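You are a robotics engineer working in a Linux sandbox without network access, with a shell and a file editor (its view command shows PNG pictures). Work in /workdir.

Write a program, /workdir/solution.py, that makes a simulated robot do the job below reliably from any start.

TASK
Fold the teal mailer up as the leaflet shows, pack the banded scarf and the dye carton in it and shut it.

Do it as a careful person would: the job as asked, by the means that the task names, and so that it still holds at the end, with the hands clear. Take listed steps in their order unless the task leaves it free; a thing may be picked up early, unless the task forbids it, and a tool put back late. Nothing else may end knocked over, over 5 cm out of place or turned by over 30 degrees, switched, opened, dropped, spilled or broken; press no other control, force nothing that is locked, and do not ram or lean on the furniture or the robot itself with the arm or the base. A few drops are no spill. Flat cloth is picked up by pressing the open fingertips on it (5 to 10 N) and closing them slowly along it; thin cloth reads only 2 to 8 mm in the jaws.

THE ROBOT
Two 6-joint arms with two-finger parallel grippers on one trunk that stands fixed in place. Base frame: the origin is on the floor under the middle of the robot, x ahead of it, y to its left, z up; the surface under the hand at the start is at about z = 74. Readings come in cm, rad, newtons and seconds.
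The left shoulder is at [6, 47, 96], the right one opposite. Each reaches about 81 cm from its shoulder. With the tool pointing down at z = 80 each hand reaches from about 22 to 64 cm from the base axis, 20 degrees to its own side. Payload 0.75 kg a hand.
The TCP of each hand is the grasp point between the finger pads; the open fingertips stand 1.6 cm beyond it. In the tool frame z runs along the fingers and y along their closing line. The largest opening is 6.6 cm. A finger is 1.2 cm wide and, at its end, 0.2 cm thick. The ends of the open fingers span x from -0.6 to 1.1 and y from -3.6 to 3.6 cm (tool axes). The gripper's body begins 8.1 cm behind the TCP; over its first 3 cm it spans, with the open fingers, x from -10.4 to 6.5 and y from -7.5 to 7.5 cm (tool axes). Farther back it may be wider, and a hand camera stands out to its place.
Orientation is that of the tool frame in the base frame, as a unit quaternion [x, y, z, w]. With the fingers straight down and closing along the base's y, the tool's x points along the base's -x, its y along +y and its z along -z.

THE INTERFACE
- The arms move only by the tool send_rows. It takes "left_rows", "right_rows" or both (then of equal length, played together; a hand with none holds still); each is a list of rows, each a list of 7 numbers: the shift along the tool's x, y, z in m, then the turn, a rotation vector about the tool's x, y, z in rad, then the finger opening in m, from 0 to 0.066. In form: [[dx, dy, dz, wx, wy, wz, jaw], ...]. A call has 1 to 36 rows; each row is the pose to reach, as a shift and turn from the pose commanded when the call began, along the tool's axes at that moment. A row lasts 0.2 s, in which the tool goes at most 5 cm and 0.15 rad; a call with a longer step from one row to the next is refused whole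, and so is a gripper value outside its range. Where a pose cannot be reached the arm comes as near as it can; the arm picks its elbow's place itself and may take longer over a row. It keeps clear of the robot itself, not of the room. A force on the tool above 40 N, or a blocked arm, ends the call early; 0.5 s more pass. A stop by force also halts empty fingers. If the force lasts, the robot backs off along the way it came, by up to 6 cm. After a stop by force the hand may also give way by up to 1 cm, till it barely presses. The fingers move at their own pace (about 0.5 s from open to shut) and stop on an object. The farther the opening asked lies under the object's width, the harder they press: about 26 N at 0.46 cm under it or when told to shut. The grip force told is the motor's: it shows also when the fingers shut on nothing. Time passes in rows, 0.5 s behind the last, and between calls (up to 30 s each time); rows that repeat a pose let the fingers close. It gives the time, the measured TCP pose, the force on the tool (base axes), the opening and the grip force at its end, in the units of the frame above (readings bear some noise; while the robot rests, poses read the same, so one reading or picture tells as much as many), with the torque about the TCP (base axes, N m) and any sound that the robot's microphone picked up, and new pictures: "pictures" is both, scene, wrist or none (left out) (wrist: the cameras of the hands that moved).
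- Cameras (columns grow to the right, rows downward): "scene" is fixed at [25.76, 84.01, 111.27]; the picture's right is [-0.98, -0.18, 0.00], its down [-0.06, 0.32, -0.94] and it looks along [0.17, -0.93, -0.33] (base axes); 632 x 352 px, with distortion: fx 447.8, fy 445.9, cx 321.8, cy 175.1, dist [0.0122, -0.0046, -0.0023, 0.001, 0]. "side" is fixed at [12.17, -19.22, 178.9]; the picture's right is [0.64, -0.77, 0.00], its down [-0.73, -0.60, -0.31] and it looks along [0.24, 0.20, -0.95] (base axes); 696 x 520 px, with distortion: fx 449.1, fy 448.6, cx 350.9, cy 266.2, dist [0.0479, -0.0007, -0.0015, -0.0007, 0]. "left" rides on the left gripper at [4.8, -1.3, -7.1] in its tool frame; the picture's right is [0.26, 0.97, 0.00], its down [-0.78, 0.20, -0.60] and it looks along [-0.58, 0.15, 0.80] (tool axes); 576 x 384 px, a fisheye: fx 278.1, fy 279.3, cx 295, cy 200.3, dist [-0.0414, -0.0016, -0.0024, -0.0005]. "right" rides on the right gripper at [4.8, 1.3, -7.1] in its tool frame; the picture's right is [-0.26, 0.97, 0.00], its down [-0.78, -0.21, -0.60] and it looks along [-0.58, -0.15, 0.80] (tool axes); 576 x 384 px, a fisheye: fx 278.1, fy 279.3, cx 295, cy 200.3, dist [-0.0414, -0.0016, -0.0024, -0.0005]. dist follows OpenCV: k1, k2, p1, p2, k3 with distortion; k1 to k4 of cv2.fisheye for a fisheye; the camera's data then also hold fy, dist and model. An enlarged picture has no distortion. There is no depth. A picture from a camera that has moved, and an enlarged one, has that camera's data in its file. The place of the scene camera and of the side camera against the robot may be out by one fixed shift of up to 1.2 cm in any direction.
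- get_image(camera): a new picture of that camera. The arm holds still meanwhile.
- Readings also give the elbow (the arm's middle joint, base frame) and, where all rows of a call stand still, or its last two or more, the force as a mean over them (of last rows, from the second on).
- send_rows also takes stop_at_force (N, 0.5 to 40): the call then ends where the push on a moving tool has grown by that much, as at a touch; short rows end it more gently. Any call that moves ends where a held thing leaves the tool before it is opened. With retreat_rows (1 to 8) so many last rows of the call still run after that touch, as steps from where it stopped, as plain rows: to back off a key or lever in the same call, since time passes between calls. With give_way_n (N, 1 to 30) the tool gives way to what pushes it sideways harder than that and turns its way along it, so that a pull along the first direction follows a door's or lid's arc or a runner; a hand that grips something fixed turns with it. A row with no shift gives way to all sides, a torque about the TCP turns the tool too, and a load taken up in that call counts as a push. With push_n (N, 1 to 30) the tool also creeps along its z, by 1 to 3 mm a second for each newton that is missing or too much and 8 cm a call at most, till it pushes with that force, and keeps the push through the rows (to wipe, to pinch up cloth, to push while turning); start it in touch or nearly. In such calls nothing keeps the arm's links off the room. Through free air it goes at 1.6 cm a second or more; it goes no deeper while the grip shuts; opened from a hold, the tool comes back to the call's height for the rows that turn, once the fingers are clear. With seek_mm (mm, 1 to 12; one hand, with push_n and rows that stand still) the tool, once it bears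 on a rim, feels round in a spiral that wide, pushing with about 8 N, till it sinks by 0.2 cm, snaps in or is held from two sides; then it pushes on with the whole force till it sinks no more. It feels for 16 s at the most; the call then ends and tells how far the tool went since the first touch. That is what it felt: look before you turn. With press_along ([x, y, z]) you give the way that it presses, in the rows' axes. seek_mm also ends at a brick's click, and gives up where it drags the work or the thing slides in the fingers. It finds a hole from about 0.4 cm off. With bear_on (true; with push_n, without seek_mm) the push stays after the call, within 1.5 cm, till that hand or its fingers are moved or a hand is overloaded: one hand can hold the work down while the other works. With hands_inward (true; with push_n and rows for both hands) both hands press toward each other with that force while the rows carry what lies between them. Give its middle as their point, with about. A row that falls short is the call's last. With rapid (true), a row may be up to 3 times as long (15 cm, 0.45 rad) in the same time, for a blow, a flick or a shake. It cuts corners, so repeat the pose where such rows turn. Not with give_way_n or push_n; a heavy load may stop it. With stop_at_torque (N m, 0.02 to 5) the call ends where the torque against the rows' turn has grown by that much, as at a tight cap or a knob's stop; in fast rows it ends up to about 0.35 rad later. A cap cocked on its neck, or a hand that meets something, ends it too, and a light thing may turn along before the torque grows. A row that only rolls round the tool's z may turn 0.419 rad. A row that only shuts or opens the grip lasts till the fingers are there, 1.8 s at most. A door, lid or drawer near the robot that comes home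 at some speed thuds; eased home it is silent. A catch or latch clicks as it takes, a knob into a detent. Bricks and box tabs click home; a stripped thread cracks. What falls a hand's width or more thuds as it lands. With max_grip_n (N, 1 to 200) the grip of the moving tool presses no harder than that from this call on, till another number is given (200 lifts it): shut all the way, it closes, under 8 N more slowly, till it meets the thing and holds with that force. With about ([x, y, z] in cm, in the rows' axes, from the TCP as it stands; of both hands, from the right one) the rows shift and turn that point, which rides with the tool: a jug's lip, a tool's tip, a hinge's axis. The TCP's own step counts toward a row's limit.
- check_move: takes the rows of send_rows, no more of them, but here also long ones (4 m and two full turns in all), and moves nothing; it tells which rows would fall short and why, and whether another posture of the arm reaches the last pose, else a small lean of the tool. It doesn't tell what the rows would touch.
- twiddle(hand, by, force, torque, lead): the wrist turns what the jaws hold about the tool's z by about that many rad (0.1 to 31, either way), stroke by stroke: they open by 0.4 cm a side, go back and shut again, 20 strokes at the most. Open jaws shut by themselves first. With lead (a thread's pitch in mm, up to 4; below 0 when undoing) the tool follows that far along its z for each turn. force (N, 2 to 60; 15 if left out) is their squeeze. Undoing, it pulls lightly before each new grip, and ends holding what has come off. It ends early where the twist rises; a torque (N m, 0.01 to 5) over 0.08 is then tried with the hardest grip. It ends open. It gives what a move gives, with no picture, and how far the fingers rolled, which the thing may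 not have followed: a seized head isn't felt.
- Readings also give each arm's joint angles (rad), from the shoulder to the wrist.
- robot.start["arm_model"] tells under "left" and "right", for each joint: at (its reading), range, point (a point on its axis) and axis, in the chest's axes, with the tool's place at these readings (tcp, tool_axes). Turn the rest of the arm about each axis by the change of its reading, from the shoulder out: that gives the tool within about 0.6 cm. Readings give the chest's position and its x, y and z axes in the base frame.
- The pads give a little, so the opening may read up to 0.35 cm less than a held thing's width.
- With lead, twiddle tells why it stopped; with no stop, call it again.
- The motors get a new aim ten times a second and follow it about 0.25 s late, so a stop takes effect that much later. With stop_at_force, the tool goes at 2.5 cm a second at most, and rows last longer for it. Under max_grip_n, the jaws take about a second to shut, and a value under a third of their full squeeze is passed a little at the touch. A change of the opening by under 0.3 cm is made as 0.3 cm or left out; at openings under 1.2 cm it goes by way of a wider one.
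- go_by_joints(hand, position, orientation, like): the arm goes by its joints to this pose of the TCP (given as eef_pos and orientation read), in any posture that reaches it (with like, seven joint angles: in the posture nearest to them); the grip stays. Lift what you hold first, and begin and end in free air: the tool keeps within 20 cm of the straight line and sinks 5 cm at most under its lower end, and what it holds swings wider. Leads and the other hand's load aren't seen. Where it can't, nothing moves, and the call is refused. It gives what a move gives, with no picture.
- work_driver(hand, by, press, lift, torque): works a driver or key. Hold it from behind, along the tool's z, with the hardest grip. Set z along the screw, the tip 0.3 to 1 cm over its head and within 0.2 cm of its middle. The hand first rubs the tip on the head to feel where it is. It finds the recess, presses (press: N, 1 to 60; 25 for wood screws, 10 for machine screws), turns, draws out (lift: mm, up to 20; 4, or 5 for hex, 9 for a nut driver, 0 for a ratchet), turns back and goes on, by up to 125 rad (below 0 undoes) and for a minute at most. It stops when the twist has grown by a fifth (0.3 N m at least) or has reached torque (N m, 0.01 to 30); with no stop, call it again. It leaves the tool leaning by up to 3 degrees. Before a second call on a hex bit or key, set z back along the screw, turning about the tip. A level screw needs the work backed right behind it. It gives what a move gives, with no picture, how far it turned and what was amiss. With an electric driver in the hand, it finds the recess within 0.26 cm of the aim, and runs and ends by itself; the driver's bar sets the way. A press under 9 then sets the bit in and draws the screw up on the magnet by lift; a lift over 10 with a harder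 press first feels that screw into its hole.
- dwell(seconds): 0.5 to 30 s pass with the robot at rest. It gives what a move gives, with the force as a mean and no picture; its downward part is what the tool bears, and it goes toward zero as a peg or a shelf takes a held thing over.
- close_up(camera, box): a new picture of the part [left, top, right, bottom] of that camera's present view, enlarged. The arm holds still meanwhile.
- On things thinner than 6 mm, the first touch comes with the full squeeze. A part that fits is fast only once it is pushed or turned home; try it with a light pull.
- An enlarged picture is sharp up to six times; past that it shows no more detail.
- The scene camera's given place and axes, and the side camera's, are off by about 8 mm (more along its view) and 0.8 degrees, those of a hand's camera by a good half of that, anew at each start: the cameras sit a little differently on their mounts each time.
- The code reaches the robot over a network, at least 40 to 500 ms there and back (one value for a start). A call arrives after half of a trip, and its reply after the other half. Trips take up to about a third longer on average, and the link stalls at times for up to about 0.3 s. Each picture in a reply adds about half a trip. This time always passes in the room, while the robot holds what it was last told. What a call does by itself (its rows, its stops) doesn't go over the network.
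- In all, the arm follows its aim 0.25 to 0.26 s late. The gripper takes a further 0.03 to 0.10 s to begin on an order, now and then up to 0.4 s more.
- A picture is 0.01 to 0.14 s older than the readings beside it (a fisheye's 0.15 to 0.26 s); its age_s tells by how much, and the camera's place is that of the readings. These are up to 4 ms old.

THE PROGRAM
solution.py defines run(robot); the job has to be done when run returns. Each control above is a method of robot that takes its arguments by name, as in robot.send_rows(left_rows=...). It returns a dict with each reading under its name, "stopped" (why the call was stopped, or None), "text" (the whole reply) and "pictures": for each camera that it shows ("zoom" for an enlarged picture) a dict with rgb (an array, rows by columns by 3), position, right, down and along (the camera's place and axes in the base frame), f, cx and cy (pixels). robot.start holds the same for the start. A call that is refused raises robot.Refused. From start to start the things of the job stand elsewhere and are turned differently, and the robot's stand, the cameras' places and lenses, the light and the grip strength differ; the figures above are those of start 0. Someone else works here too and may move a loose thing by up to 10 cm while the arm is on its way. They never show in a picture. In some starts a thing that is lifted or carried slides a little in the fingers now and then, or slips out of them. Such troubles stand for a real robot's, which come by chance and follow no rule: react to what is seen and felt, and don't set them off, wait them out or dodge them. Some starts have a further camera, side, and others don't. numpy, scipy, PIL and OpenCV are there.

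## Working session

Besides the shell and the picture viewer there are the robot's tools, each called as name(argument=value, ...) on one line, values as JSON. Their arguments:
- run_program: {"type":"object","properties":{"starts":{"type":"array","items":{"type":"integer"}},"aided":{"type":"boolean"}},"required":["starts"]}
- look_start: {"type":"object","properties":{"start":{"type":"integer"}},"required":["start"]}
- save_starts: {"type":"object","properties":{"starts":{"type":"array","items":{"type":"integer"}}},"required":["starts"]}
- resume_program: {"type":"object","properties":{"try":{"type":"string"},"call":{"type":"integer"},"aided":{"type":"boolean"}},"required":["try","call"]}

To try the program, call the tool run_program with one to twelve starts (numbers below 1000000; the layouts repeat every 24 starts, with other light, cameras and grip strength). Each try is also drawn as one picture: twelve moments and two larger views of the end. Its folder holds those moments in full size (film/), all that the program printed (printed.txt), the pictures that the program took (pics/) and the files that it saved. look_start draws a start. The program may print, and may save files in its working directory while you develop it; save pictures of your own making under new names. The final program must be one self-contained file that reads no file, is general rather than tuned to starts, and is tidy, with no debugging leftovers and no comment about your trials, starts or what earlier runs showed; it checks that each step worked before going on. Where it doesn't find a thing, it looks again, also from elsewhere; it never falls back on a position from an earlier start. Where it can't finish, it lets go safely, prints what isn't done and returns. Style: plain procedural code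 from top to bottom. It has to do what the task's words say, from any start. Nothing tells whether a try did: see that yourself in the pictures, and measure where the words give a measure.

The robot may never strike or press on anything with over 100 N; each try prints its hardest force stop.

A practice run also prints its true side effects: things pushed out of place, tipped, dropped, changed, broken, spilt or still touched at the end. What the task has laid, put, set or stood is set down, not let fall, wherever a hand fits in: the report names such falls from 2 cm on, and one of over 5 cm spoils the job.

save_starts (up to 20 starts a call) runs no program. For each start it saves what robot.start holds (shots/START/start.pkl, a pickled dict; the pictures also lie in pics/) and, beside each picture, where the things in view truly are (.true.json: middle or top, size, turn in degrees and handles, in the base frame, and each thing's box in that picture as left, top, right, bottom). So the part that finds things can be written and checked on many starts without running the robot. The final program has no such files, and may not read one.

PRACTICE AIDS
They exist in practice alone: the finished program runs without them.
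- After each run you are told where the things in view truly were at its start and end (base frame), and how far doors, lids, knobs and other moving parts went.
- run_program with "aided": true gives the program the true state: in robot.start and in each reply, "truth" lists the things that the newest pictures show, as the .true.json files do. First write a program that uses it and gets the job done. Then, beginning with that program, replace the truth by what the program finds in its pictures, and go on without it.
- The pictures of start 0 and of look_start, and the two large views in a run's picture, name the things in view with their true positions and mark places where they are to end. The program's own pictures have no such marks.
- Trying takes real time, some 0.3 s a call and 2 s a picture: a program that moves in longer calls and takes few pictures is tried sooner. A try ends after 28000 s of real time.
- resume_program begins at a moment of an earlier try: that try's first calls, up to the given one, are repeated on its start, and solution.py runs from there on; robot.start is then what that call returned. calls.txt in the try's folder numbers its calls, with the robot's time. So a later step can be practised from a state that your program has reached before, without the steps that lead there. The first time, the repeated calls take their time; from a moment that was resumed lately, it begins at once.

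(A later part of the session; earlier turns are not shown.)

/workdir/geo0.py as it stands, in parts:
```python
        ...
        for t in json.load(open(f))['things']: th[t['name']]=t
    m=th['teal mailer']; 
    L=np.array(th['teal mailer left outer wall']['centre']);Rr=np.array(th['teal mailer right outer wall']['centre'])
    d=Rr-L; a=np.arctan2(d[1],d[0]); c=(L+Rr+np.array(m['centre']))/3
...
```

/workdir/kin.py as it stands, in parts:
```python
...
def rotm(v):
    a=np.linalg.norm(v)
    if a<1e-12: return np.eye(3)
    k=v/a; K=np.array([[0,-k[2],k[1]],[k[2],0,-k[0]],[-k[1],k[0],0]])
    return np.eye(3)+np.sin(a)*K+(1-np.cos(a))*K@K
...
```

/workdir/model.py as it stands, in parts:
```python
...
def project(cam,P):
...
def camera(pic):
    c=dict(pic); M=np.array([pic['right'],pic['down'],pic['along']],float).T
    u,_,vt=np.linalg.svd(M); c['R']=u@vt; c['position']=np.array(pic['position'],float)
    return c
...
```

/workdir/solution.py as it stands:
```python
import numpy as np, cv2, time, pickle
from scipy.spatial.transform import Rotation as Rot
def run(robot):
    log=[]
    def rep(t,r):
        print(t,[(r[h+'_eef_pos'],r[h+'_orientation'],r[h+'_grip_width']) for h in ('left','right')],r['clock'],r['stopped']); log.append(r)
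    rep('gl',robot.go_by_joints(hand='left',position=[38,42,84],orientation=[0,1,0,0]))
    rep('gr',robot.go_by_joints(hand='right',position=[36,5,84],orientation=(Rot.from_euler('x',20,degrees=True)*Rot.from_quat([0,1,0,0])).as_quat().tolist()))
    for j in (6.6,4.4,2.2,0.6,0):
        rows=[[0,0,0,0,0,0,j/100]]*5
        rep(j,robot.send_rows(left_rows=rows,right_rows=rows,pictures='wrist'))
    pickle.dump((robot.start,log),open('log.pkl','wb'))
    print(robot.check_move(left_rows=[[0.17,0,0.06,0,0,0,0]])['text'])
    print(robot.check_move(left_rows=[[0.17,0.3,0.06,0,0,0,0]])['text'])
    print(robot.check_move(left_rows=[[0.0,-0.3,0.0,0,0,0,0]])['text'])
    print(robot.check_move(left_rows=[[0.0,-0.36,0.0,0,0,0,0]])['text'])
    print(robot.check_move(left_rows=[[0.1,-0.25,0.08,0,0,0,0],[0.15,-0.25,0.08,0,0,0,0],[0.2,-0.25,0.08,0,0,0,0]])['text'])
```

View /workdir/pics/t.png

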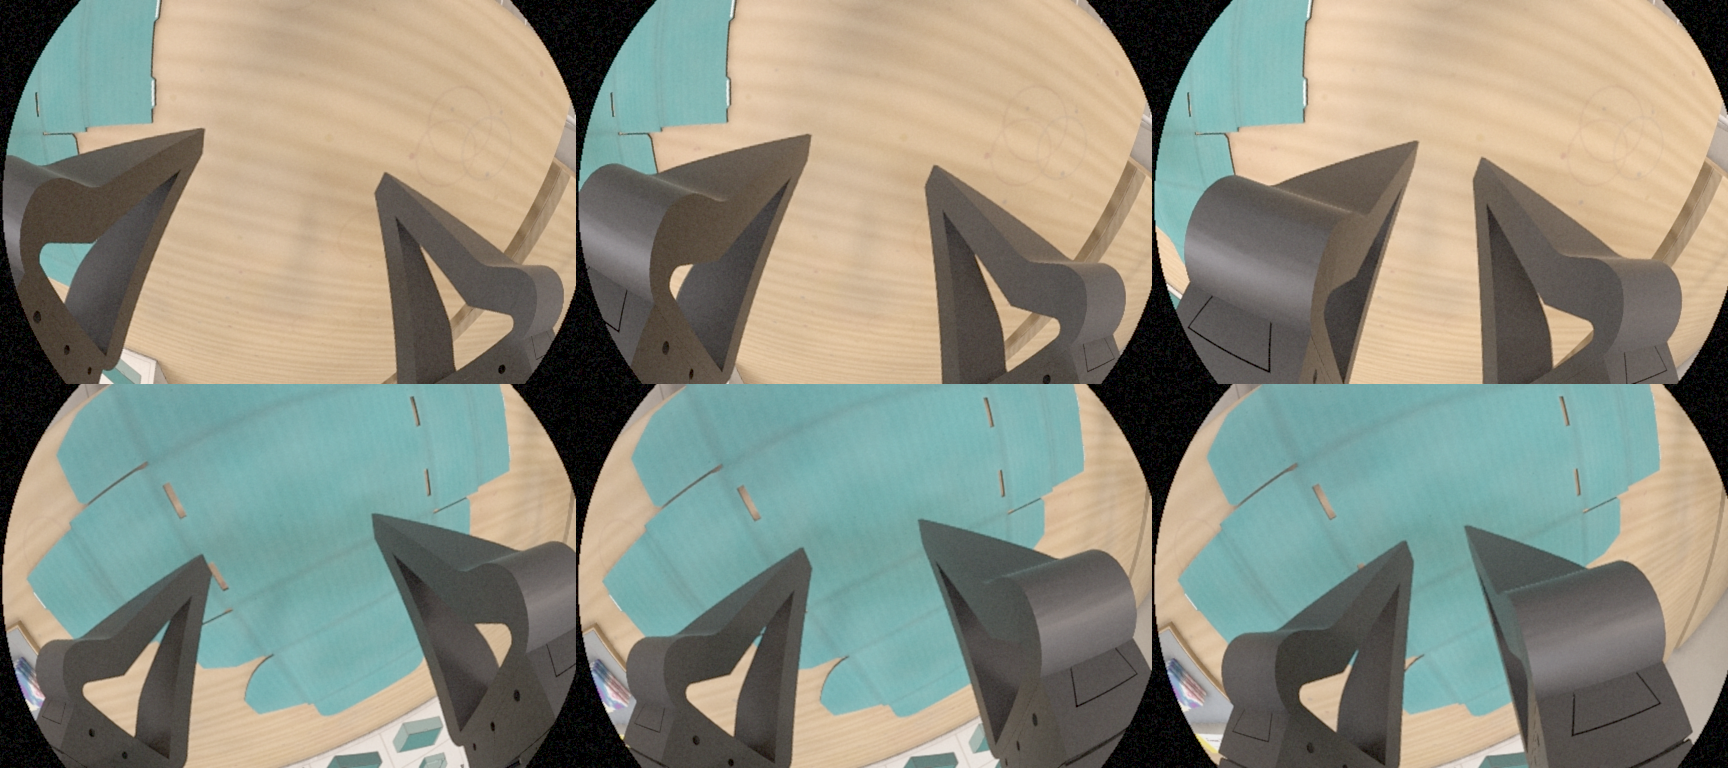

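```bash
cd /workdir; cat > fing.py <<'E'
from lib0 import *
from model import *
from scipy.optimize import least_squares
def nominal(r,h):
    c=camera(r['pictures'][h]); Rt=Rot.from_quat(r[h+'_orientation']).as_matrix()
    c['position']=Rt.T@(c['position']-r[h+'_eef_pos']); c['R']=Rt.T@c['R']; return c
def corners(g,jaw,s):
    xn,xf,y0,t0,sn,sf,si,so=g; L=3.2
    y=jaw/2+y0
    tip=[(xn,y,1.6),(xn,y+t0,1.6),(xf,y+t0,1.6),(xf,y,1.6)]
    root=[(xn+sn*L,y+si*L,1.6-L),(xn+sn*L,y+t0+so*L,1.6-L),(xf-sf*L,y+t0+so*L,1.6-L),(xf-sf*L,y+si*L,1.6-L)]
    return np.array(tip+root)*[1,s,1]
FACES=[(0,1,2,3),(0,1,5,4),(1,2,6,5),(2,3,7,6),(3,0,4,7)]
def sil(g,jaw,cam):
    out=[]
    for s in (1,-1):
        C=corners(g,jaw,s); m=C.mean(0); fr=[]
        for f in FACES:
            n=np.cross(C[f[2]]-C[f[0]],C[f[3]]-C[f[1]]); n*=np.sign(n@(C[f[0]]-m)); fr.append(n@(cam['position']-C[f[0]])>0)
        for i in range(5):
            for j in range(i):
                e=sorted(set(FACES[i])&set(FACES[j]))
                if len(e)==2 and fr[i]!=fr[j]:
                    L=np.linalg.norm(C[e[0]]-C[e[1]])
                    if L>0.5: out+=[(s,e[0],e[1],t) for t in np.linspace(0.15/L,1-0.15/L,12)]
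    return out
def pts(g,jaw,S):
    C={s:corners(g,jaw,s) for s in (1,-1)}
    return np.array([C[s][a]*(1-t)+C[s][b]*t for s,a,b,t in S]),np.array([C[s][b]-C[s][a] for s,a,b,t in S]),np.array([C[s].mean(0) for s,a,b,t in S])
def meas(g,jaw,cam,rg):
    S=sil(g,jaw,cam); P,T,M=pts(g,jaw,S); u=project(cam,P); t=project(cam,P+T*.01)-u; n=t[:,::-1]*[1,-1]; n/=np.linalg.norm(n,axis=1)[:,None]
    n*=np.sign(np.sum(n*(u-project(cam,P*0.9+M*0.1)),1))[:,None]
    lum=cv2.GaussianBlur(cam['rgb'][...,1].astype('f4'),(0,0),0.6)
    ss=np.arange(-rg-1.5,rg+1.6,0.5); G=u[:,None]+ss[None,:,None]*n[:,None]
    pr=map_coordinates(lum,[G[...,1],G[...,0]],order=1,mode='nearest'); gr=pr[:,4:]-pr[:,:-4]
    k=(gr*(pr[:,:-4]<90))[:,1:-1].argmax(1)+1; i=np.arange(len(k)); a,b,c=gr[i,k-1],gr[i,k],gr[i,k+1]
    off=ss[k+2]+np.clip(0.25*(a-c)/np.minimum(a-2*b+c,-1e-3),-.5,.5)
    return S,u+off[:,None]*n,n,b>20
def moved(c,x): return dict(c,position=c['position']+x[:3],R=rotm(x[3:])@c['R'])
g=np.array([0.85,-0.35,0.0,0.15,0.3,0.4,0.08,0.42])
start,log=pickle.load(open('runs/006_start7/log.pkl','rb'))
sets=[[(nominal(r,h),r[h+'_grip_width']) for r in log[2:6]] for h in ('left','right')]
print([ (s[0][0]['position'],s[0][0]['R']) for s in sets])
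for i in range(24):
    s=pickle.load(open(f'shots/{i}/start.pkl','rb'))
    sets+=[[(nominal(s,h),6.6)] for h in ('left','right')]
X=np.zeros((len(sets),6))
def res(g,x,s,M): return np.concatenate([np.sum((project(moved(c,x),pts(g,j,S)[0])-m)*n,1)*ok for (c,j),(S,m,n,ok) in zip(s,M)])
W=np.array([.5,.5,.5,100,100,100])
for it,rg in enumerate((25,15,8,4,3,2,2,2)):
    Ms=[[meas(g,j,moved(c,x),rg) for c,j in s] for s,x in zip(sets,X)]
    for k in range(2):
        n=8+6*len(sets); H=np.zeros((n,n)); b=np.zeros(n); allr=[]
        for i,(s,M) in enumerate(zip(sets,Ms)):
            r=res(g,X[i],s,M); allr.append(r)
            J=np.array([(res(g+d[:8]*1e-4,X[i]+d[8:]*1e-4,s,M)-r)/1e-4 for d in np.eye(14)]).T; w=1/(1+(r/(rg/4))**2)
            ix=np.r_[0:8,8+6*i:14+6*i]; H[np.ix_(ix,ix)]+=J.T@(J*w[:,None])+np.diag(np.r_[np.zeros(8),W**2]); b[ix]+=J.T@(w*r)+np.r_[np.zeros(8),W**2*X[i]]
        H[:8,:8]+=np.eye(8)*(1e6 if it<1 else 1)
        d=-np.linalg.solve(H,b); g=g+d[:8]; X+=d[8:].reshape(-1,6)
    print(rg,np.round(g,3).tolist(),np.median(abs(np.concatenate(allr))))
X[:,3:]=np.degrees(X[:,3:]); print(X[:2]); print('mean',X[2::2].mean(0),X[3::2].mean(0),'sd',X[2:].std(0)); print('start7',X[16:18],'start20',X[42:44]); print(np.array([np.mean(abs(r)<1) for r in allr]))
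E
time python3 fing.py
```

```text
[(array([ 4.81, -1.25, -7.16]), array([[ 0.26, -0.78, -0.58],
       [ 0.97,  0.21,  0.15],
       [ 0.  , -0.6 ,  0.8 ]])), (array([ 4.81,  1.24, -7.06]), array([[-0.26, -0.78, -0.58],
       [ 0.97, -0.21, -0.15],
       [-0.  , -0.6 ,  0.8 ]]))]
25 [0.831, -0.331, 0.004, 0.147, 0.251, 0.372, 0.132, 0.411] 1.2193653882189948
15 [0.875, -0.116, -0.001, 0.189, 0.205, 0.35, 0.094, 0.418] 0.1448260988826962
8 [0.873, -0.108, -0.002, 0.198, 0.204, 0.356, 0.097, 0.422] 0.09547931455872209
4 [0.873, -0.109, -0.002, 0.2, 0.203, 0.356, 0.098, 0.424] 0.08830552383784243
3 [0.872, -0.109, -0.002, 0.204, 0.203, 0.357, 0.098, 0.426] 0.0873174582515753
2 [0.87, -0.109, -0.002, 0.211, 0.203, 0.357, 0.098, 0.426] 0.08710379363251067
2 [0.869, -0.109, -0.002, 0.215, 0.203, 0.357, 0.098, 0.425] 0.08624605866469064
2 [0.868, -0.11, -0.002, 0.215, 0.203, 0.357, 0.098, 0.425] 0.0872218234521595
[[-0.02  0.15  0.11  0.3   0.76  0.14]
 [ 0.25  0.3  -0.45  0.    0.24 -0.75]]
mean [-0.03 -0.04 -0.   -0.05 -0.02 -0.12] [ 0.02  0.04 -0.    0.03 -0.04  0.01] sd [0.41 0.25 0.46 0.2  0.19 0.24]
start7 [[ 0.01  0.12  0.13  0.02  0.46 -0.07]
 [ 0.26  0.38 -0.45  0.27  0.12 -0.36]] start20 [[ 0.01 -0.01 -1.22  0.09  0.04 -0.03]
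 [-0.14  0.1  -0.4  -0.   -0.07  0.31]]
[1.   0.93 1.   1.   1.   1.   1.   1.   1.   1.   1.   1.   1.   1.   1.   0.99 1.   1.   1.   1.   1.   1.   1.   1.   1.   1.   1.   1.   1.   1.   1.   0.99 1.   1.   1.   1.   1.   1.   1.
 1.   1.   1.   1.   1.   1.   1.   1.   1.   1.   1.  ]
real	0m11.407s
user	0m10.898s
sys	0m0.261s
```

```bash
cd /workdir; mkdir -p src; cat > src/a_head.py <<'E'
"""Folds a roll-end tuck-top mailer, packs a scarf and a dye carton in it and shuts it. Lengths are in cm."""
from types import SimpleNamespace

import cv2
import numpy as np
from scipy.ndimage import map_coordinates
from scipy.spatial.transform import Rotation

HANDS = ("left", "right")
SIDE = {"left": -1, "right": 1}
TABLE = 74.0
UP = np.array([0.0, 0.0, 1.0])
OPEN = 6.6

W = SimpleNamespace(robot=None, arm={}, pose=None, angle={}, reply=None)


# ---------------------------------------------------------------- geometry

def unit(v):
    v = np.asarray(v, float)
    return v / np.linalg.norm(v)


def turn(v):
    """Rotation matrix of a rotation vector."""
    a = np.sqrt(v[0] * v[0] + v[1] * v[1] + v[2] * v[2])
    if a < 1e-12:
        return np.eye(3)
    k = np.array([[0, -v[2], v[1]], [v[2], 0, -v[0]], [-v[1], v[0], 0]]) / a
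    return np.eye(3) + np.sin(a) * k + (1 - np.cos(a)) * k @ k


def turn_of(matrix):
    return Rotation.from_matrix(matrix).as_rotvec()


def about(axis, degrees):
    return turn(unit(axis) * np.radians(degrees))


def project(cam, points):
    d = (np.asarray(points) - cam["position"]) @ cam["R"]
    x, y, z = d[..., 0], d[..., 1], d[..., 2]
    k = cam.get("dist", np.zeros(5))
    if cam.get("model") == "fisheye":
        r = np.hypot(x, y) + 1e-9
        t = np.arctan2(r, z)
        t2 = np.minimum(t, 1.6) ** 2
        s = t * (1 + t2 * (k[0] + t2 * (k[1] + t2 * (k[2] + t2 * k[3])))) / r
        u, v = x * s, y * s
    else:
        z = np.maximum(z, 1e-3)
        x, y = x / z, y / z
        r2 = np.minimum(x * x + y * y, 2)
        s = 1 + r2 * (k[0] + r2 * (k[1] + r2 * k[4]))
        u = x * s + 2 * k[2] * x * y + k[3] * (r2 + 2 * x * x)
        v = y * s + k[2] * (r2 + 2 * y * y) + 2 * k[3] * x * y
    return np.stack([cam["cx"] + cam["f"] * u, cam["cy"] + cam.get("fy", cam["f"]) * v], -1)


def camera_of(picture):
    u, _, vt = np.linalg.svd(np.array([picture["right"], picture["down"], picture["along"]], float).T)
    return dict(picture, R=u @ vt, position=np.array(picture["position"], float))


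def nudged(cam, d):
    return dict(cam, position=cam["position"] + d[:3], R=turn(d[3:]) @ cam["R"])


def sample(image, uv):
    return map_coordinates(image, [uv[..., 1], uv[..., 0]], order=1, mode="nearest")


E
cat > src/b_arm.py <<'E'
# ---------------------------------------------------------------- the arms

JOINTS = [0, 1, 3, 4, 5, 6]
FRICTION = np.array([0.003, 0.017, 0.007, 0.003, 0.003, 0.005])
BACKLASH = np.radians([0.22, 0.2, 0.25, 0.4, 0.25, 0.8])


def make_arm(start, hand):
    model = start["arm_model"][hand]
    chest = np.array(start["chest position"], float).round(1)
    axes = np.array(model["axis"])[JOINTS]
    return SimpleNamespace(
        q0=np.array(model["at"])[JOINTS], point=np.array(model["point"])[JOINTS] + chest,
        axis=axes / np.linalg.norm(axes, axis=1)[:, None], range=np.array(model["range"])[JOINTS],
        tcp=np.array(model["tcp"]) + chest, tool=Rotation.from_matrix(np.array(model["tool_axes"]).T).as_matrix(),
        q=np.array(start[hand + "_joint angles"])[JOINTS], offset=np.zeros(6), slack=np.zeros(6), bias=np.zeros(6),
        friction=FRICTION.copy(), jaw=start[hand + "_grip_width"], mount=None, goal=None,
        command=(np.array(start[hand + "_eef_pos"]), Rotation.from_quat(start[hand + "_orientation"]).as_matrix()))


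def forward(arm, q):
    """TCP position, tool axes, Jacobian and joint places at the joint angles q."""
    rot, shift, axes, points = np.eye(3), np.zeros(3), [], []
    for i in range(6):
        axes.append(rot @ arm.axis[i])
        points.append(rot @ arm.point[i] + shift)
        step = turn(arm.axis[i] * (q[i] - arm.q0[i]))
        shift = shift + rot @ (arm.point[i] - step @ arm.point[i])
        rot = rot @ step
    p, axes, points = rot @ arm.tcp + shift, np.array(axes), np.array(points)
    return p, rot @ arm.tool, np.vstack([np.cross(axes, p - points).T, axes.T]), points


def inverse(arm, p, rot, q):
    q = np.array(q, float)
    for _ in range(60):
        p1, r1, jac, _ = forward(arm, q)
        miss = np.r_[p - p1, turn_of(rot @ r1.T) * 20]
        if np.linalg.norm(miss) < 2e-3:
            break
        jac[3:] *= 20
        d = np.linalg.solve(jac.T @ jac + 0.05 * np.eye(6), jac.T @ miss)
        q = np.clip(q + d * min(1, 0.3 / np.abs(d).max()), arm.range[:, 0] + 0.03, arm.range[:, 1] - 0.03)
    return q, np.linalg.norm(miss)


def true_joints(arm):
    return arm.q + arm.offset + arm.slack


def tool_pose(hand):
    return forward(W.arm[hand], true_joints(W.arm[hand]))[:2]


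def take_readings(reply):
    W.reply = reply
    for hand, arm in W.arm.items():
        q = np.array(reply[hand + "_joint angles"])[JOINTS]
        step = q - arm.q
        if np.abs(step).max() > 0.0025:
            arm.slack = np.clip(arm.slack - step, -BACKLASH, BACKLASH)
        arm.q = q


def densify(arm, path, speed, spin):
    """Rows of (position, axes, jaw) from the arm's last goal through the path's poses."""
    rows, (p0, r0), jaw0 = [], arm.goal, arm.jaw
    for p, rot, jaw in path:
        jaw = jaw0 if jaw is None else jaw
        w = turn_of(rot @ r0.T)
        n = int(max(1, np.ceil(np.linalg.norm(p - p0) / speed), np.ceil(np.linalg.norm(w) / spin)))
        rows += [(p0 + (p - p0) * k / n, turn(w * k / n) @ r0, jaw0 + (jaw - jaw0) * k / n) for k in range(1, n + 1)]
        p0, r0, jaw0 = p, rot, jaw
    return rows


def motor_rows(arm, rows):
    """The poses to command so that the links, which trail by friction and backlash, follow the rows."""
    band = arm.friction + BACKLASH
    last = true_joints(arm)
    sent = inverse(arm, *arm.command, arm.q)[0]
    lead = np.clip(sent + arm.offset - arm.bias - last, -band, band)
    out, before = [], arm.command
    for p, rot, jaw in rows:
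        q, miss = inverse(arm, p, rot, last)
        if miss > 0.3:
            raise Stuck("a pose is out of reach")
        lead = np.clip(lead + 5 * (q - last), -band, band)
        last = q
        p1, r1 = forward(arm, q - arm.offset + arm.bias + lead)[:2]
        w = turn_of(r1 @ before[1].T)
        n = int(max(1, np.ceil(np.linalg.norm(p1 - before[0]) / 4.9), np.ceil(np.linalg.norm(w) / 0.147)))
        out += [(before[0] + (p1 - before[0]) * k / n, turn(w * k / n) @ before[1], jaw) for k in range(1, n + 1)]
        before = (p1, r1)
    return out, last


def play(paths, speed=3.0, spin=0.11, hold=0, free=False, **options):
    """Moves the hands along paths of true poses. In free air the miss at the end refines the motor model."""
    plans = {hand: motor_rows(W.arm[hand], densify(W.arm[hand], path, speed, spin)) for hand, path in paths.items()}
    before = {hand: true_joints(W.arm[hand]) for hand in paths}
    count = max(len(rows) for rows, _ in plans.values()) + hold
    pictures = options.pop("pictures", None)
    for first in range(0, count, 36):
        call = dict(options)
        for hand, (rows, _) in plans.items():
            arm = W.arm[hand]
            part = [rows[min(k, len(rows) - 1)] for k in range(first, min(first + 36, count))]
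            p0, r0 = arm.command
            call[hand + "_rows"] = [[*(r0.T @ (p - p0) / 100).tolist(), *turn_of(r0.T @ rot).tolist(), jaw / 100]
                                    for p, rot, jaw in part]
            arm.command, arm.jaw = part[-1][:2], part[-1][2]
        if pictures and first + 36 >= count:
            call["pictures"] = pictures
        take_readings(W.robot.send_rows(**call))
        if W.reply["stopped"]:
            break
    for hand, (_, q) in plans.items():
        arm = W.arm[hand]
        arm.goal = paths[hand][-1][:2]
        if W.reply["stopped"]:
            arm.command = forward(arm, arm.q + arm.bias)[:2]
            arm.goal = tool_pose(hand)
        elif free:
            arm.bias += 0.5 * np.clip(q - true_joints(arm), -0.03, 0.03) * (np.abs(q - before[hand]) > 0.01)
    return W.reply


class Stuck(Exception):
    """The job cannot go on."""


E
cat > src/c_model.py <<'E'
# ---------------------------------------------------------------- the mailer
# Its frame: origin in the middle of the bottom, x to the right side wall, y to the lid.

HALF = 0.15


def mirrored(half):
    return half + [(-x, y) for x, y in half[::-1]]


def make_panels():
    """name: (parent, point on the crease, direction of the crease, outline in the flat blank)"""
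    ear = [(9.0, 5.97), (13.76, 5.97), (14.17, 6.4), (14.17, 10.09), (11.68, 11.49), (9.0, 11.66)]
    notch = [(0.0, -10.8), (0.55, -10.94), (0.95, -11.33), (1.1, -11.86)]
    corner = [(7.7, 26.28), (7.55, 27.05), (7.09, 27.78), (6.33, 28.29), (5.62, 28.44)]
    wing = [(8.22, 12.23), (9.02, 12.32), (9.9, 12.68), (10.76, 13.27), (11.76, 14.26), (12.65, 15.39),
            (13.52, 16.78), (13.52, 20.25), (8.22, 22.13)]
    panels = {
        "base": (None, None, None, mirrored([(9.33, -5.65), (9.33, 5.65)])),
        "front": ("base", (0, -5.65), (-1, 0), mirrored(notch + [(9.0, -11.86), (9.0, -5.65)])[:-1]),
        "back": ("base", (0, 5.65), (1, 0), mirrored([(9.0, 5.65), (9.0, 11.96)])),
        "lid": ("back", (0, 11.96), (1, 0), mirrored([(8.22, 11.96), (8.22, 22.86)])),
        "tuck": ("lid", (0, 22.86), (1, 0), mirrored([(7.7, 22.86)] + corner))}
    for hand, s in SIDE.items():
        for name, parent, x, outline in (
                ("outer", "base", 9.33, [(9.33, -5.75), (15.63, -5.75), (15.63, 5.75), (9.33, 5.75)]),
                ("top", hand + " outer", 15.63, [(15.63, -5.33), (16.3, -5.32), (16.3, 5.32), (15.63, 5.33)]),
                ("inner", hand + " top", 16.3, [(16.3, -5.32), (22.3, -5.03), (22.3, 5.03), (16.3, 5.32)]),
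                ("front ear", "front", 9.0, [(x, -y) for x, y in ear[::-1]]),
                ("back ear", "back", 9.0, ear),
                ("wing", "lid", 8.22, wing)):
            panels[hand + " " + name] = (parent, (s * x, 0), (0, -s), [(s * a, b) for a, b in outline][::s])
    return panels


PANELS = make_panels()
SLOTS = [[(x - 0.25, y - 1.2), (x - 0.25, y + 1.2), (x + 0.25, y + 1.2), (x + 0.25, y - 1.2)]
         for x in (-8.65, 8.65) for y in (-2.96, 2.96)]


def mailer_axes(pose=None):
    return about(UP, np.degrees((W.pose if pose is None else pose)[2]))


def in_world(points, pose=None):
    """Base-frame place of points given in the mailer's frame, with z from the table."""
    pose = W.pose if pose is None else pose
    return np.asarray(points, float) @ mailer_axes(pose).T + [pose[0], pose[1], TABLE]


def in_mailer(points):
    return (np.asarray(points, float) - [W.pose[0], W.pose[1], TABLE]) @ mailer_axes()


def flat_outline():
    """Points on the cut edges of the flat blank's upper face, and the outward normals there."""
    outlines = [np.array(p[3], np.float32) for p in PANELS.values()]
    points, normals = [], []
    for i, outline in enumerate(outlines + [np.array(s) for s in SLOTS]):
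        for a, b in zip(outline, np.roll(outline, -1, 0)):
            length = np.linalg.norm(b - a)
            normal = np.array([b[1] - a[1], a[0] - b[0]]) / length
            for s in np.arange(0.2, length - 0.19, 0.25) if length > 0.6 else []:
                q = a + (b - a) * s / length
                on_tab = abs(q[0]) > 22.2 and 1.6 < abs(q[1]) < 4.3
                beside = tuple(map(float, q + 0.08 * normal))
                joined = i < len(outlines) and any(cv2.pointPolygonTest(o, beside, False) >= 0 for o in outlines)
                if not on_tab and not joined:
                    points.append([*q, 2 * HALF])
                    normals.append([*normal, 0])
    return np.array(points), np.array(normals)


FLAT_POINTS, FLAT_NORMALS = flat_outline()


E
cat > src/d_cal.py <<'E'
# ---------------------------------------------------------------- seeing the fingers and the flat blank

def finger_corners(jaw, s):
    """Corners of the last 3.2 cm of a finger in the tool frame: four at its end, four behind."""
    y = jaw / 2
    return np.array([(0.87, y, 1.6), (0.87, y + 0.21, 1.6), (-0.11, y + 0.21, 1.6), (-0.11, y, 1.6),
                     (1.52, y + 0.31, -1.6), (1.52, y + 1.57, -1.6), (-1.25, y + 1.57, -1.6),
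                     (-1.25, y + 0.31, -1.6)]) * [1, s, 1]


def finger_silhouette(jaw, eye):
    """Points on the fingers' outline as seen from eye, with the edge's direction and the way out of the finger."""
    faces = [(0, 1, 2, 3), (0, 1, 5, 4), (1, 2, 6, 5), (2, 3, 7, 6), (3, 0, 4, 7)]
    found = []
    for s in (1, -1):
        c = finger_corners(jaw, s)
        facing = []
        for f in faces:
            n = np.cross(c[f[2]] - c[f[0]], c[f[3]] - c[f[1]])
            facing.append(n @ (c[f[0]] - c.mean(0)) * (n @ (eye - c[f[0]])) > 0)
        for i in range(5):
            for j in range(i):
                ends = c[sorted(set(faces[i]) & set(faces[j]))]
                if len(ends) == 2 and facing[i] != facing[j] and np.linalg.norm(ends[1] - ends[0]) > 0.5:
                    along = unit(ends[1] - ends[0])
                    found += [(p, along, unit(p - c.mean(0)))
                              for p in np.linspace(ends[0] + 0.15 * along, ends[1] - 0.15 * along, 12)]
    return [np.array(a) for a in zip(*found)]


def edge_normals(cam, points, along, outward):
    uv = project(cam, points)
    n = (project(cam, points + 0.02 * along) - uv)[:, ::-1] * [1, -1]
    n /= np.linalg.norm(n, axis=1)[:, None] + 1e-9
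    return uv, n * np.sign(np.sum(n * (project(cam, points + 0.02 * outward) - uv), 1))[:, None]


def find_drop(image, uv, normal, reach, ratio):
    """Where, within reach pixels along each normal, the image falls most steeply to under ratio of its value."""
    steps = np.arange(-reach - 3, reach + 3.1, 0.5)
    profile = sample(image, uv[:, None] + steps[None, :, None] * normal[:, None])
    fall = profile[:, :-4] - profile[:, 4:]
    score = fall[:, 4:-4] * (profile[:, 10:-2] < ratio * profile[:, :-12]) / (1 + (steps[6:-6] / reach) ** 2)
    k, i = score.argmax(1) + 4, np.arange(len(uv))
    a, b, c = fall[i, k - 1], fall[i, k], fall[i, k + 1]
    shift = steps[k + 2] + np.clip(0.25 * (a - c) / np.minimum(a - 2 * b + c, -1e-3), -0.5, 0.5)
    return uv + shift[:, None] * normal, score.max(1)


def align_camera(cam, points, seen, normal, weight, scale, stiffness, home=None):
    """Moves the camera so that the points fall on the edges seen. Gives it, the misses and the information matrix."""
    for _ in range(3):
        miss = np.sum((project(cam, points) - seen) * normal, 1)
        jac = np.array([np.sum((project(nudged(cam, d), points) - seen) * normal, 1) - miss
                        for d in np.eye(6) * 1e-4]).T / 1e-4
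        w = weight / (1 + (miss / scale) ** 2)
        info = jac.T @ (jac * w[:, None])
        away = np.r_[cam["position"] - home["position"], turn_of(cam["R"] @ home["R"].T)] if home else np.zeros(6)
        cam = nudged(cam, -np.linalg.solve(info + np.diag(stiffness), jac.T @ (w * miss) + stiffness * away))
    return cam, miss, info


def fit_mount(reply, hand):
    """The hand camera's true place in the tool frame, from the fingers in its picture."""
    home = camera_of(reply["pictures"][hand])
    rot = Rotation.from_quat(reply[hand + "_orientation"]).as_matrix()
    home.update(position=rot.T @ (home["position"] - reply[hand + "_eef_pos"]), R=rot.T @ home["R"])
    bright = cv2.GaussianBlur(home["rgb"][..., 1].astype(np.float32), (0, 0), 0.6)
    cam = home
    for reach in (30, 25, 15, 8, 4, 3, 2):
        points, along, outward = finger_silhouette(reply[hand + "_grip_width"], cam["position"])
        uv, normal = edge_normals(cam, points, along, outward)
        seen, score = find_drop(bright, uv, -normal, reach, 0.65)
        cam, miss, _ = align_camera(cam, points, seen, normal, score > 12, reach / 4,
                                    np.array([0.25, 0.25, 0.25, 1e4, 1e4, 1e4]), home)
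    return cam["position"], cam["R"], np.mean((np.abs(miss) < 0.8) & (score > 12))


def hand_camera(hand, picture):
    p, rot = tool_pose(hand)
    place, axes = W.arm[hand].mount
    return dict(picture, position=p + rot @ place, R=rot @ axes)


def fit_flat(cam, pose, reaches=(30, 20, 12, 8, 5, 3, 3)):
    """The camera's true place against the flat blank, how many edge points agree, and the information matrix."""
    rgb = cv2.GaussianBlur(cam["rgb"].astype(np.float32), (0, 0), 0.7)
    teal, bright = np.clip(rgb[..., 1] - rgb[..., 0], 0, None), rgb.max(2)
    points, outward = in_world(FLAT_POINTS, pose), FLAT_NORMALS @ mailer_axes(pose).T
    for reach in reaches:
        uv, normal = edge_normals(cam, points, np.cross(UP, outward), outward)
        seen, score = find_drop(teal, uv, normal, reach, 0.45)
        good = ((score > 10) & (seen > 3).all(1) & (seen < np.array(teal.shape[::-1]) - 4).all(1)
                & (sample(bright, seen + 7 * normal) > 60))
        cam, miss, info = align_camera(cam, points, seen, normal, good, reach / 5, np.array([5, 5, 5, 500, 500, 500.0]))
    return cam, int((good & (np.abs(miss) < 1)).sum()), info


E
cat > src/x_dev.py <<'E'
import pickle, json, time
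np.set_printoptions(precision=2, suppress=True, linewidth=200)
def frame(along, closing):
    z = unit(along); y = unit(np.asarray(closing, float) - z * (z @ np.asarray(closing, float)))
    return np.array([np.cross(y, z), y, z]).T
def lean(az, tilt, roll=0):
    """tool pointing toward azimuth az (mailer frame), tilted from vertical; roll 0: camera underneath, housing ahead"""
    return about(UP, az) @ about([0, 1, 0], -tilt) @ about(UP, roll) @ np.diag([-1.0, 1, -1])
def at(p, R, jaw, point=None, s=0):
    point = np.array([0.38, s * (jaw / 2 + 0.1), 1.6]) if point is None else np.asarray(point)
    Rw = mailer_axes() @ R
    return (in_world(p) - Rw @ point, Rw, jaw)
def tip(h, s=0):
    p, R = tool_pose(h)
    return in_mailer(p + R @ np.array([0.38, s * (W.reply[h + '_grip_width'] / 2 + 0.1), 1.6]))
def truth(r=None):
    r = r or W.reply
    return {t['name'].replace('teal mailer ', ''): t for t in r.get('truth', [])}
def tpose(r=None):
    T = truth(r); m = T['teal mailer']; a = np.radians(m['yaw'])
    for n, sg in (('back wall', 1), ('front wall', -1)):
        if n in T:
            d = (np.array(T[n]['pivot']) - m['centre']) * sg; b = np.arctan2(d[1], d[0]) - np.pi / 2
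            a = a + np.pi * np.round((b - a) / np.pi); break
    if 'left outer wall' in T and 'right outer wall' in T:
        d = np.array(T['right outer wall']['pivot']) - T['left outer wall']['pivot']; a = np.arctan2(d[1], d[0])
    return np.array([m['centre'][0], m['centre'][1], a])
def short(n): return ''.join(w[0] for w in n.split()) if ' ' in n else n
def tstr(r=None):
    T = truth(r)
    s = ' '.join(f"{short(n)}={t['now']:.0f}" for n, t in sorted(T.items()) if 'now' in t and abs(t['now']) > 0.5)
    if 'teal mailer' in T:
        m = T['teal mailer']; s += f" | M {in_mailer(m['centre'])} yaw {(m['yaw']-np.degrees(W.pose[2])+90)%180-90:.0f} tilt {m.get('tilt')}"
    return s
def say(tag, h=None, s=0):
    o = f"[{W.reply['clock']:.0f}] {tag}"
    for hh in ([h] if h else HANDS): o += f" {hh[0]}:tip {tip(hh, s)} F {mailer_axes().T @ np.array(W.reply[hh + '_force'])} g {W.reply[hh+'_grip_width']}"
    print(o, tstr(), ('STOP ' + W.reply['stopped'][:90]) if W.reply['stopped'] else '', W.reply.get('sound', '') )
def zoom(name, P, rad, cam='scene'):
    c = camera_of(W.cams[cam]); P = in_world(P); u = project(c, P); s = rad * c['f'] / np.linalg.norm(P - c['position']); H, Wd = c['rgb'].shape[:2]
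    r = W.robot.close_up(camera=cam, box=[float(max(0, u[0] - s * Wd / H)), float(max(0, u[1] - s)), float(min(Wd, u[0] + s * Wd / H)), float(min(H, u[1] + s))])
    cv2.imwrite('z_' + name + '.png', r['pictures']['zoom']['rgb'][:, :, ::-1]); return r
def save_state(name):
    st = {k: v for k, v in vars(W).items() if k not in ('robot',)}
    pickle.dump(st, open(name + '.state', 'wb')); print('STATE', name, 'clock', W.reply['clock'])
def load_state(robot, path):
    vars(W).update(pickle.load(open(path, 'rb'))); W.robot = robot
def dev_begin(robot):
    W.robot = robot; W.reply = robot.start; W.cams = robot.start['pictures']
    W.pose = tpose(robot.start)
    for h in HANDS:
        arm = W.arm[h] = make_arm(robot.start, h)
        m = fit_mount(robot.start, h); arm.mount = m[:2]; print(h, 'mount', m[0], m[2])
    for h in HANDS:
        p = [36.0, -SIDE[h] * 22.0, 96.0]
        take_readings(robot.go_by_joints(hand=h, position=p, orientation=[0, 1, 0, 0]))
        W.arm[h].command = W.arm[h].goal = (np.array(p), np.diag([-1.0, 1, -1]))
def dev_calibrate(views):
    from scipy.optimize import least_squares
    data = {h: [] for h in HANDS}
    for v in views:
        r = play({h: [at(*v[h], OPEN)] for h in v}, hold=2, free=True, pictures='wrist')
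        for h in v:
            arm = W.arm[h]; c0 = hand_camera(h, r['pictures'][h])
            c, n, info = max((fit_flat(nudged(c0, np.r_[0, 0, 0, np.random.randn(3) * 0.04 * (k > 0)]), W.pose) for k in range(4 if len(data[h]) < 2 else 1)), key=lambda o: o[1])
            pe = c['position'] - c['R'] @ arm.mount[1].T @ arm.mount[0]
            print(h, n, 'pred err', pe - tool_pose(h)[0], 'track err', tool_pose(h)[0] - arm.goal[0], 'bias', np.degrees(arm.bias))
            if n > 120: data[h].append((arm.q.copy(), arm.slack.copy(), pe, c['R'] @ arm.mount[1].T))
            def f(x):
                o = []
                for q, sl, p, R in data[h]:
                    p1, R1 = forward(arm, q + sl + x)[:2]; o.append(np.r_[p1 - p, turn_of(R1 @ R.T) * 10])
                return np.r_[np.ravel(o), x * 3]
            arm.offset = least_squares(f, arm.offset).x
    print({h: np.degrees(W.arm[h].offset) for h in HANDS})
    return data
E
cat > build.sh <<'E'
#!/bin/bash
# usage: build.sh exp.py
cd /workdir; cat src/[a-w]_*.py src/x_dev.py $1 > solution.py; python3 -c "import ast;ast.parse(open('solution.py').read())"
E
chmod +x build.sh; mkdir -p exp; cat > exp/e1.py <<'E'
def run(robot):
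    dev_begin(robot)
    V=[((14,2,14),20,10,60),((12,-2,9),-20,35,20),((16,4,8),10,50,-50),((11,0,10),-35,20,70),((15,-2,7),0,55,80),((13,5,7),25,30,-20),((14,0,6),0,15,50)]
    views=[{h:((SIDE[h]*p[0],p[1],p[2]), lean(90+SIDE[h]*(90-az),t,-SIDE[h]*ro)) for h in HANDS} for p,az,t,ro in V]
    d=dev_calibrate(views)
    pickle.dump(d,open('cal.pkl','wb'))
    R=lean(160,30,-70)
    play({'right':[at((4,0,3),R,0)],'left':[at((-26,0,6),lean(0,55,90),OPEN)]},free=True); say('over')
    play({'right':[at((4,0,-1.2),R,0)]},speed=1); say('press','right')
    save_state('held')
    for tilt in (58,40):
        L=lean(0,tilt,90); s=-1 if (L[2,1]>0) else 1
        play({'left':[at((-24.5,0,2),L,OPEN,s=s)]},free=True); say('up','left',s)
        play({'left':[at((-24.5,0,-0.3),L,OPEN,s=s)]},speed=0.5,pictures='wrist'); say('down','left',s)
        for x in (-22.5,-21.8,-21.0):
            play({'left':[at((x,0,-0.3),L,OPEN,s=s)]},speed=0.3,pictures='wrist'); say(f'in {x}','left',s)
        for z in (0.3,0.8,1.5):
            play({'left':[at((-21,0,z),L,OPEN,s=s)]},speed=0.3,pictures='wrist'); say(f'lift {z}','left',s)
        play({'left':[at((-25,0,1.5),L,OPEN,s=s)]},speed=0.5,pictures='wrist'); say(f'out','left',s)
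E
./build.sh exp/e1.py
```

```text
(no output)
```

run_program(starts=[7], aided=true)

```text
start 7: the program crashed; ended at 10 s after 4 calls; force stops 0; side effects: none; picture: runs/007_start7/film.png
truly, at the start (base frame, cm): teal mailer middle [35.8, 9.8, 74.1], turned -86.0 degrees; banded scarf middle [40.0, -25.9, 75.8], turned 88.0 degrees; teal mailer inside top [36.2, 9.9, 74.3], turned -86.0 degrees; dye carton middle [49.9, -26.9, 75.8], turned 79.0 degrees; teal mailer left outer wall middle [34.9, 22.3, 74.1], turned to -0.0 degrees (shut 90.0, open 0.0); teal mailer left back ear middle [43.6, 21.9, 74.1], turned to 0.0 degrees (shut 90.0, open 0.0); teal mailer back wall middle [44.6, 10.5, 74.1], turned to -0.0 degrees (shut 90.0, open 0.0); teal mailer left wall top middle [34.6, 25.8, 74.1], turned to 0.0 degrees (shut 90.0, open 0.0); teal mailer left front ear middle [26.3, 20.6, 74.1], turned to -0.0 degrees (shut 90.0, open 0.0); teal mailer front wall middle [27.1, 9.2, 74.1], turned to 0.0 degrees (shut 90.0, open 0.0); teal mailer left inner wall middle [34.4, 29.2, 74.1], turned to 0.0 degrees (shut 90.0, open 0.0); teal mailer left lid wing middle [52.5, 21.6, 74.1], turned to 0.0 degrees (shut 90.0, open 0.0); teal mailer lid middle [53.2, 11.1, 74.1], turned to -0.0 degrees (shut 90.0, open 0.0); goods board middle [45.0, -26.4, 74.4], turned 84.0 degrees; teal mailer right back ear middle [45.3, -1.0, 74.1], turned to 0.0 degrees (shut 90.0, open 0.0); teal mailer right outer wall middle [36.7, -2.6, 74.1], turned to -0.0 degrees (shut 90.0, open 0.0)
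truly, at the end (base frame, cm): teal mailer middle [35.8, 9.8, 74.1], turned -86.0 degrees; banded scarf middle [40.0, -25.9, 75.8], turned 88.0 degrees; teal mailer inside top [36.2, 9.9, 74.3], turned -86.0 degrees; dye carton middle [49.9, -26.9, 75.8], turned 79.0 degrees; teal mailer right outer wall middle [36.7, -2.6, 74.1], turned to -0.0 degrees (shut 90.0, open 0.0); teal mailer left outer wall middle [34.9, 22.3, 74.1], turned to -0.0 degrees (shut 90.0, open 0.0); teal mailer right wall top middle [37.0, -6.1, 74.1], turned to 0.0 degrees (shut 90.0, open 0.0); teal mailer left wall top middle [34.6, 25.8, 74.1], turned to 0.0 degrees (shut 90.0, open 0.0); teal mailer right inner wall middle [37.3, -9.5, 74.1], turned to 0.0 degrees (shut 90.0, open 0.0); teal mailer right front ear middle [28.0, -2.3, 74.1], turned to -0.0 degrees (shut 90.0, open 0.0); teal mailer left inner wall middle [34.4, 29.2, 74.1], turned to 0.0 degrees (shut 90.0, open 0.0); teal mailer left front ear middle [26.3, 20.6, 74.1], turned to -0.0 degrees (shut 90.0, open 0.0); teal mailer right back ear middle [45.3, -1.0, 74.1], turned to 0.0 degrees (shut 90.0, open 0.0); teal mailer left back ear middle [43.6, 21.9, 74.1], turned to 0.0 degrees (shut 90.0, open 0.0); teal mailer front wall middle [27.1, 9.2, 74.1], turned to 0.0 degrees (shut 90.0, open 0.0); teal mailer back wall middle [44.6, 10.5, 74.1], turned to -0.0 degrees (shut 90.0, open 0.0)
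truly, parts that move: teal mailer left outer wall turns from 90 (shut) to 0 (open) degrees: -0 at the start, -0 to -0 on the way, -0 at the end; teal mailer left back ear turns from 90 (shut) to 0 (open) degrees: 0 at the start, 0 to 0 on the way, 0 at the end; teal mailer back wall turns from 90 (shut) to 0 (open) degrees: -0 at the start, -0 to -0 on the way, -0 at the end; teal mailer left wall top turns from 90 (shut) to 0 (open) degrees: 0 at the start, 0 to 0 on the way, 0 at the end; teal mailer left front ear turns from 90 (shut) to 0 (open) degrees: -0 at the start, -0 to -0 on the way, -0 at the end; teal mailer front wall turns from 90 (shut) to 0 (open) degrees: 0 at the start, 0 to 0 on the way, 0 at the end; teal mailer left inner wall turns from 90 (shut) to 0 (open) degrees: 0 at the start, 0 to 0 on the way, 0 at the end; teal mailer left lid wing turns from 90 (shut) to 0 (open) degrees: 0 at the start, 0 to 0 on the way, 0 at the end
left mount [ 4.79 -1.18 -7.  ] 1.0
right mount [ 5.02  1.62 -7.52] 0.9861111111111112
left 495 pred err [-0.02  0.28  0.2 ] track err [-0.27  0.19 -0.76] bias [-0.06 -0.46 -0.14  0.15 -0.06 -0.19]
right 408 pred err [-0.19  0.79 -0.12] track err [-0.21 -0.31 -1.54] bias [ 0.06 -0.65 -0.29 -0.15  0.11  0.16]
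left 477 pred err [-0.08  0.   -0.2 ] track err [ 0.1   0.03 -0.15] bias [ 0.03 -0.74  0.11  0.3  -0.31 -0.25]
right 468 pred err [ 0.04 -0.39 -0.36] track err [-0.1   0.03 -0.37] bias [ 0.03 -1.02  0.03  0.02 -0.23  0.04]
Traceback (most recent call last):
  File "solution.py", line 461, in run
    d=dev_calibrate(views)
  File "solution.py", line 442, in dev_calibrate
    r = play({h: [at(*v[h], OPEN)] for h in v}, hold=2, free=True, pictures='wrist')
  File "solution.py", line 174, in play
    plans = {hand: motor_rows(W.arm[hand], densify(W.arm[hand], path, speed, spin)) for hand, path in paths.items()}
                   ~~~~~~~~~~^^^^^^^^^^^^^^^^^^^^^^^^^^^^^^^^^^^^^^^^^^^^^^^^^^^^^^
  File "solution.py", line 161, in motor_rows
    raise Stuck("a pose is out of reach")
<run_path>.Stuck: a pose is out of reach
```

```bash
cd /workdir; cat > last.sh <<'E'
#!/bin/bash
ls -d /workdir/runs/* | sort | tail -${1:-1} | head -1
E
chmod +x last.sh; cat $(./last.sh)/printed.txt | cut -c1-220
```

```text
left mount [ 4.79 -1.18 -7.  ] 1.0
right mount [ 5.02  1.62 -7.52] 0.9861111111111112
left 495 pred err [-0.02  0.28  0.2 ] track err [-0.27  0.19 -0.76] bias [-0.06 -0.46 -0.14  0.15 -0.06 -0.19]
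right 408 pred err [-0.19  0.79 -0.12] track err [-0.21 -0.31 -1.54] bias [ 0.06 -0.65 -0.29 -0.15  0.11  0.16]
left 477 pred err [-0.08  0.   -0.2 ] track err [ 0.1   0.03 -0.15] bias [ 0.03 -0.74  0.11  0.3  -0.31 -0.25]
right 468 pred err [ 0.04 -0.39 -0.36] track err [-0.1   0.03 -0.37] bias [ 0.03 -1.02  0.03  0.02 -0.23  0.04]
Traceback (most recent call last):
  File "solution.py", line 461, in run
    d=dev_calibrate(views)
  File "solution.py", line 442, in dev_calibrate
    r = play({h: [at(*v[h], OPEN)] for h in v}, hold=2, free=True, pictures='wrist')
  File "solution.py", line 174, in play
    plans = {hand: motor_rows(W.arm[hand], densify(W.arm[hand], path, speed, spin)) for hand, path in paths.items()}
                   ~~~~~~~~~~^^^^^^^^^^^^^^^^^^^^^^^^^^^^^^^^^^^^^^^^^^^^^^^^^^^^^^
  File "solution.py", line 161, in motor_rows
    raise Stuck("a pose is out of reach")
<run_path>.Stuck: a pose is out of reach
```

```bash
cd /workdir; cat > dry.py <<'E'
import sys, pickle, json, glob, numpy as np, types
from scipy.spatial.transform import Rotation
src=open('/workdir/solution.py').read(); S=types.ModuleType('S'); exec(compile(src,'solution.py','exec'),S.__dict__)
class Fake:
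    class Refused(Exception): pass
    def __init__(s,i):
        s.start=pickle.load(open(f'/workdir/shots/{i}/start.pkl','rb')); th={}
        for f in glob.glob(f'/workdir/shots/{i}/pics/*.true.json'):
            for t in json.load(open(f))['things']: th[t['name']]=t
        s.start['truth']=list(th.values()); s.arm={h:S.make_arm(s.start,h) for h in S.HANDS}; s.t=0; s.log=[]
    def rep(s):
        r={'stopped':None,'clock':s.t,'pictures':s.start['pictures'],'text':''}
        for h,a in s.arm.items():
            p,R=S.forward(a,a.q)[:2]; r.update({h+'_eef_pos':p.tolist(),h+'_orientation':Rotation.from_matrix(R).as_quat().tolist(),h+'_joint angles':np.insert(a.q,2,0).tolist(),h+'_force':[0,0,0],h+'_grip_width':a.jaw,h+'_finger_force':0})
        return r
    def go_by_joints(s,hand,position,orientation,like=None):
        a=s.arm[hand]; a.command=(np.array(position,float),Rotation.from_quat(orientation).as_matrix()); a.q=S.inverse(a,*a.command,a.q if like is None else np.array(like)[S.JOINTS])[0]; return s.rep()
    def send_rows(s,**k):
        worst=''
        for h,a in s.arm.items():
            if h+'_rows' not in k: continue
            p0,R0=a.command; m5=9; dq=0
            for r in k[h+'_rows']:
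                a.command=(p0+R0@np.array(r[:3])*100,R0@S.turn(np.array(r[3:6]))); q,e=S.inverse(a,*a.command,a.q); a.jaw=r[6]*100
                dq=max(dq,abs(q-a.q).max()); a.q=q; m5=min(m5,abs(q[4]))
            if VERB or dq>0.35 or m5<0.2: print(f'    {h} q',np.degrees(a.q).round(),'min q5',round(np.degrees(m5)),'max dq',round(np.degrees(dq)))
            n=len(k[h+'_rows'])
        s.t+=n*0.2+0.7; return s.rep()
    def close_up(s,**k): return {'pictures':{'zoom':{'rgb':np.zeros((2,2,3),'u1')}}}
    def get_image(s,**k): return s.rep()
    def dwell(s,seconds): s.t+=seconds; return s.rep()
VERB='-v' in sys.argv
if __name__=='__main__':
    import os; os.makedirs('/tmp/dry',exist_ok=True); os.chdir('/tmp/dry')
    S.fit_flat=lambda c,pose,**k:(S.nudged(c,np.zeros(6)),0,np.eye(6)); S.DRY=True
    S.FRICTION*=0; S.BACKLASH*=0
    if not VERB: S.say=lambda *a,**k:None
    S.run(Fake(int(sys.argv[1])))
E
sed -i 's/^            print(h, n, .pred err/            if n: print(h, n, '"'"'pred err/' src/x_dev.py
sed -i 's/raise Stuck("a pose is out of reach")/raise Stuck(f"a pose is out of reach ({np.degrees(q).round()})")/' src/b_arm.py
sed -i 's/    V=\[.*/    V=[((14,2,14),20,5,60),((10,-2,9),-30,25,20),((14,4,8),-60,30,-30),((11,0,10),-75,45,30),((15,-2,7),-20,25,80),((13,5,7),-10,0,-20),((14,0,6),0,-15,50)]/' exp/e1.py; ./build.sh exp/e1.py; python3 dry.py 7 -v 2>&1 | cut -c1-150 | head -70
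```

```text
left mount [ 4.79 -1.18 -7.  ] 1.0
right mount [ 5.02  1.62 -7.52] 0.9861111111111112
    left q [ 35.  10. 110.   3.  56.  28.] min q5 56 max dq 6
    right q [52. 38. 64.  2. 73. 37.] min q5 71 max dq 7
    left q [ 32.  17. 115.  33.  50. -86.] min q5 46 max dq 8
    right q [ 50.  41.  72.  27.  63. -67.] min q5 59 max dq 7
    left q [  22.   31.   96.   26.   73. -166.] min q5 51 max dq 7
    right q [  41.   60.   39.   27.   93. -145.] min q5 64 max dq 7
Traceback (most recent call last):
  File "/workdir/dry.py", line 38, in <module>
    S.run(Fake(int(sys.argv[1])))
    ~~~~~^^^^^^^^^^^^^^^^^^^^^^^^
  File "solution.py", line 461, in run
    d=dev_calibrate(views)
  File "solution.py", line 442, in dev_calibrate
    r = play({h: [at(*v[h], OPEN)] for h in v}, hold=2, free=True, pictures='wrist')
  File "solution.py", line 174, in play
    plans = {hand: motor_rows(W.arm[hand], densify(W.arm[hand], path, speed, spin)) for hand, path in paths.items()}
                   ~~~~~~~~~~^^^^^^^^^^^^^^^^^^^^^^^^^^^^^^^^^^^^^^^^^^^^^^^^^^^^^^
  File "solution.py", line 161, in motor_rows
    raise Stuck(f"a pose is out of reach ({np.degrees(q).round()})")
S.Stuck: a pose is out of reach ([  42.   68.   20.   30.  107. -123.])
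```

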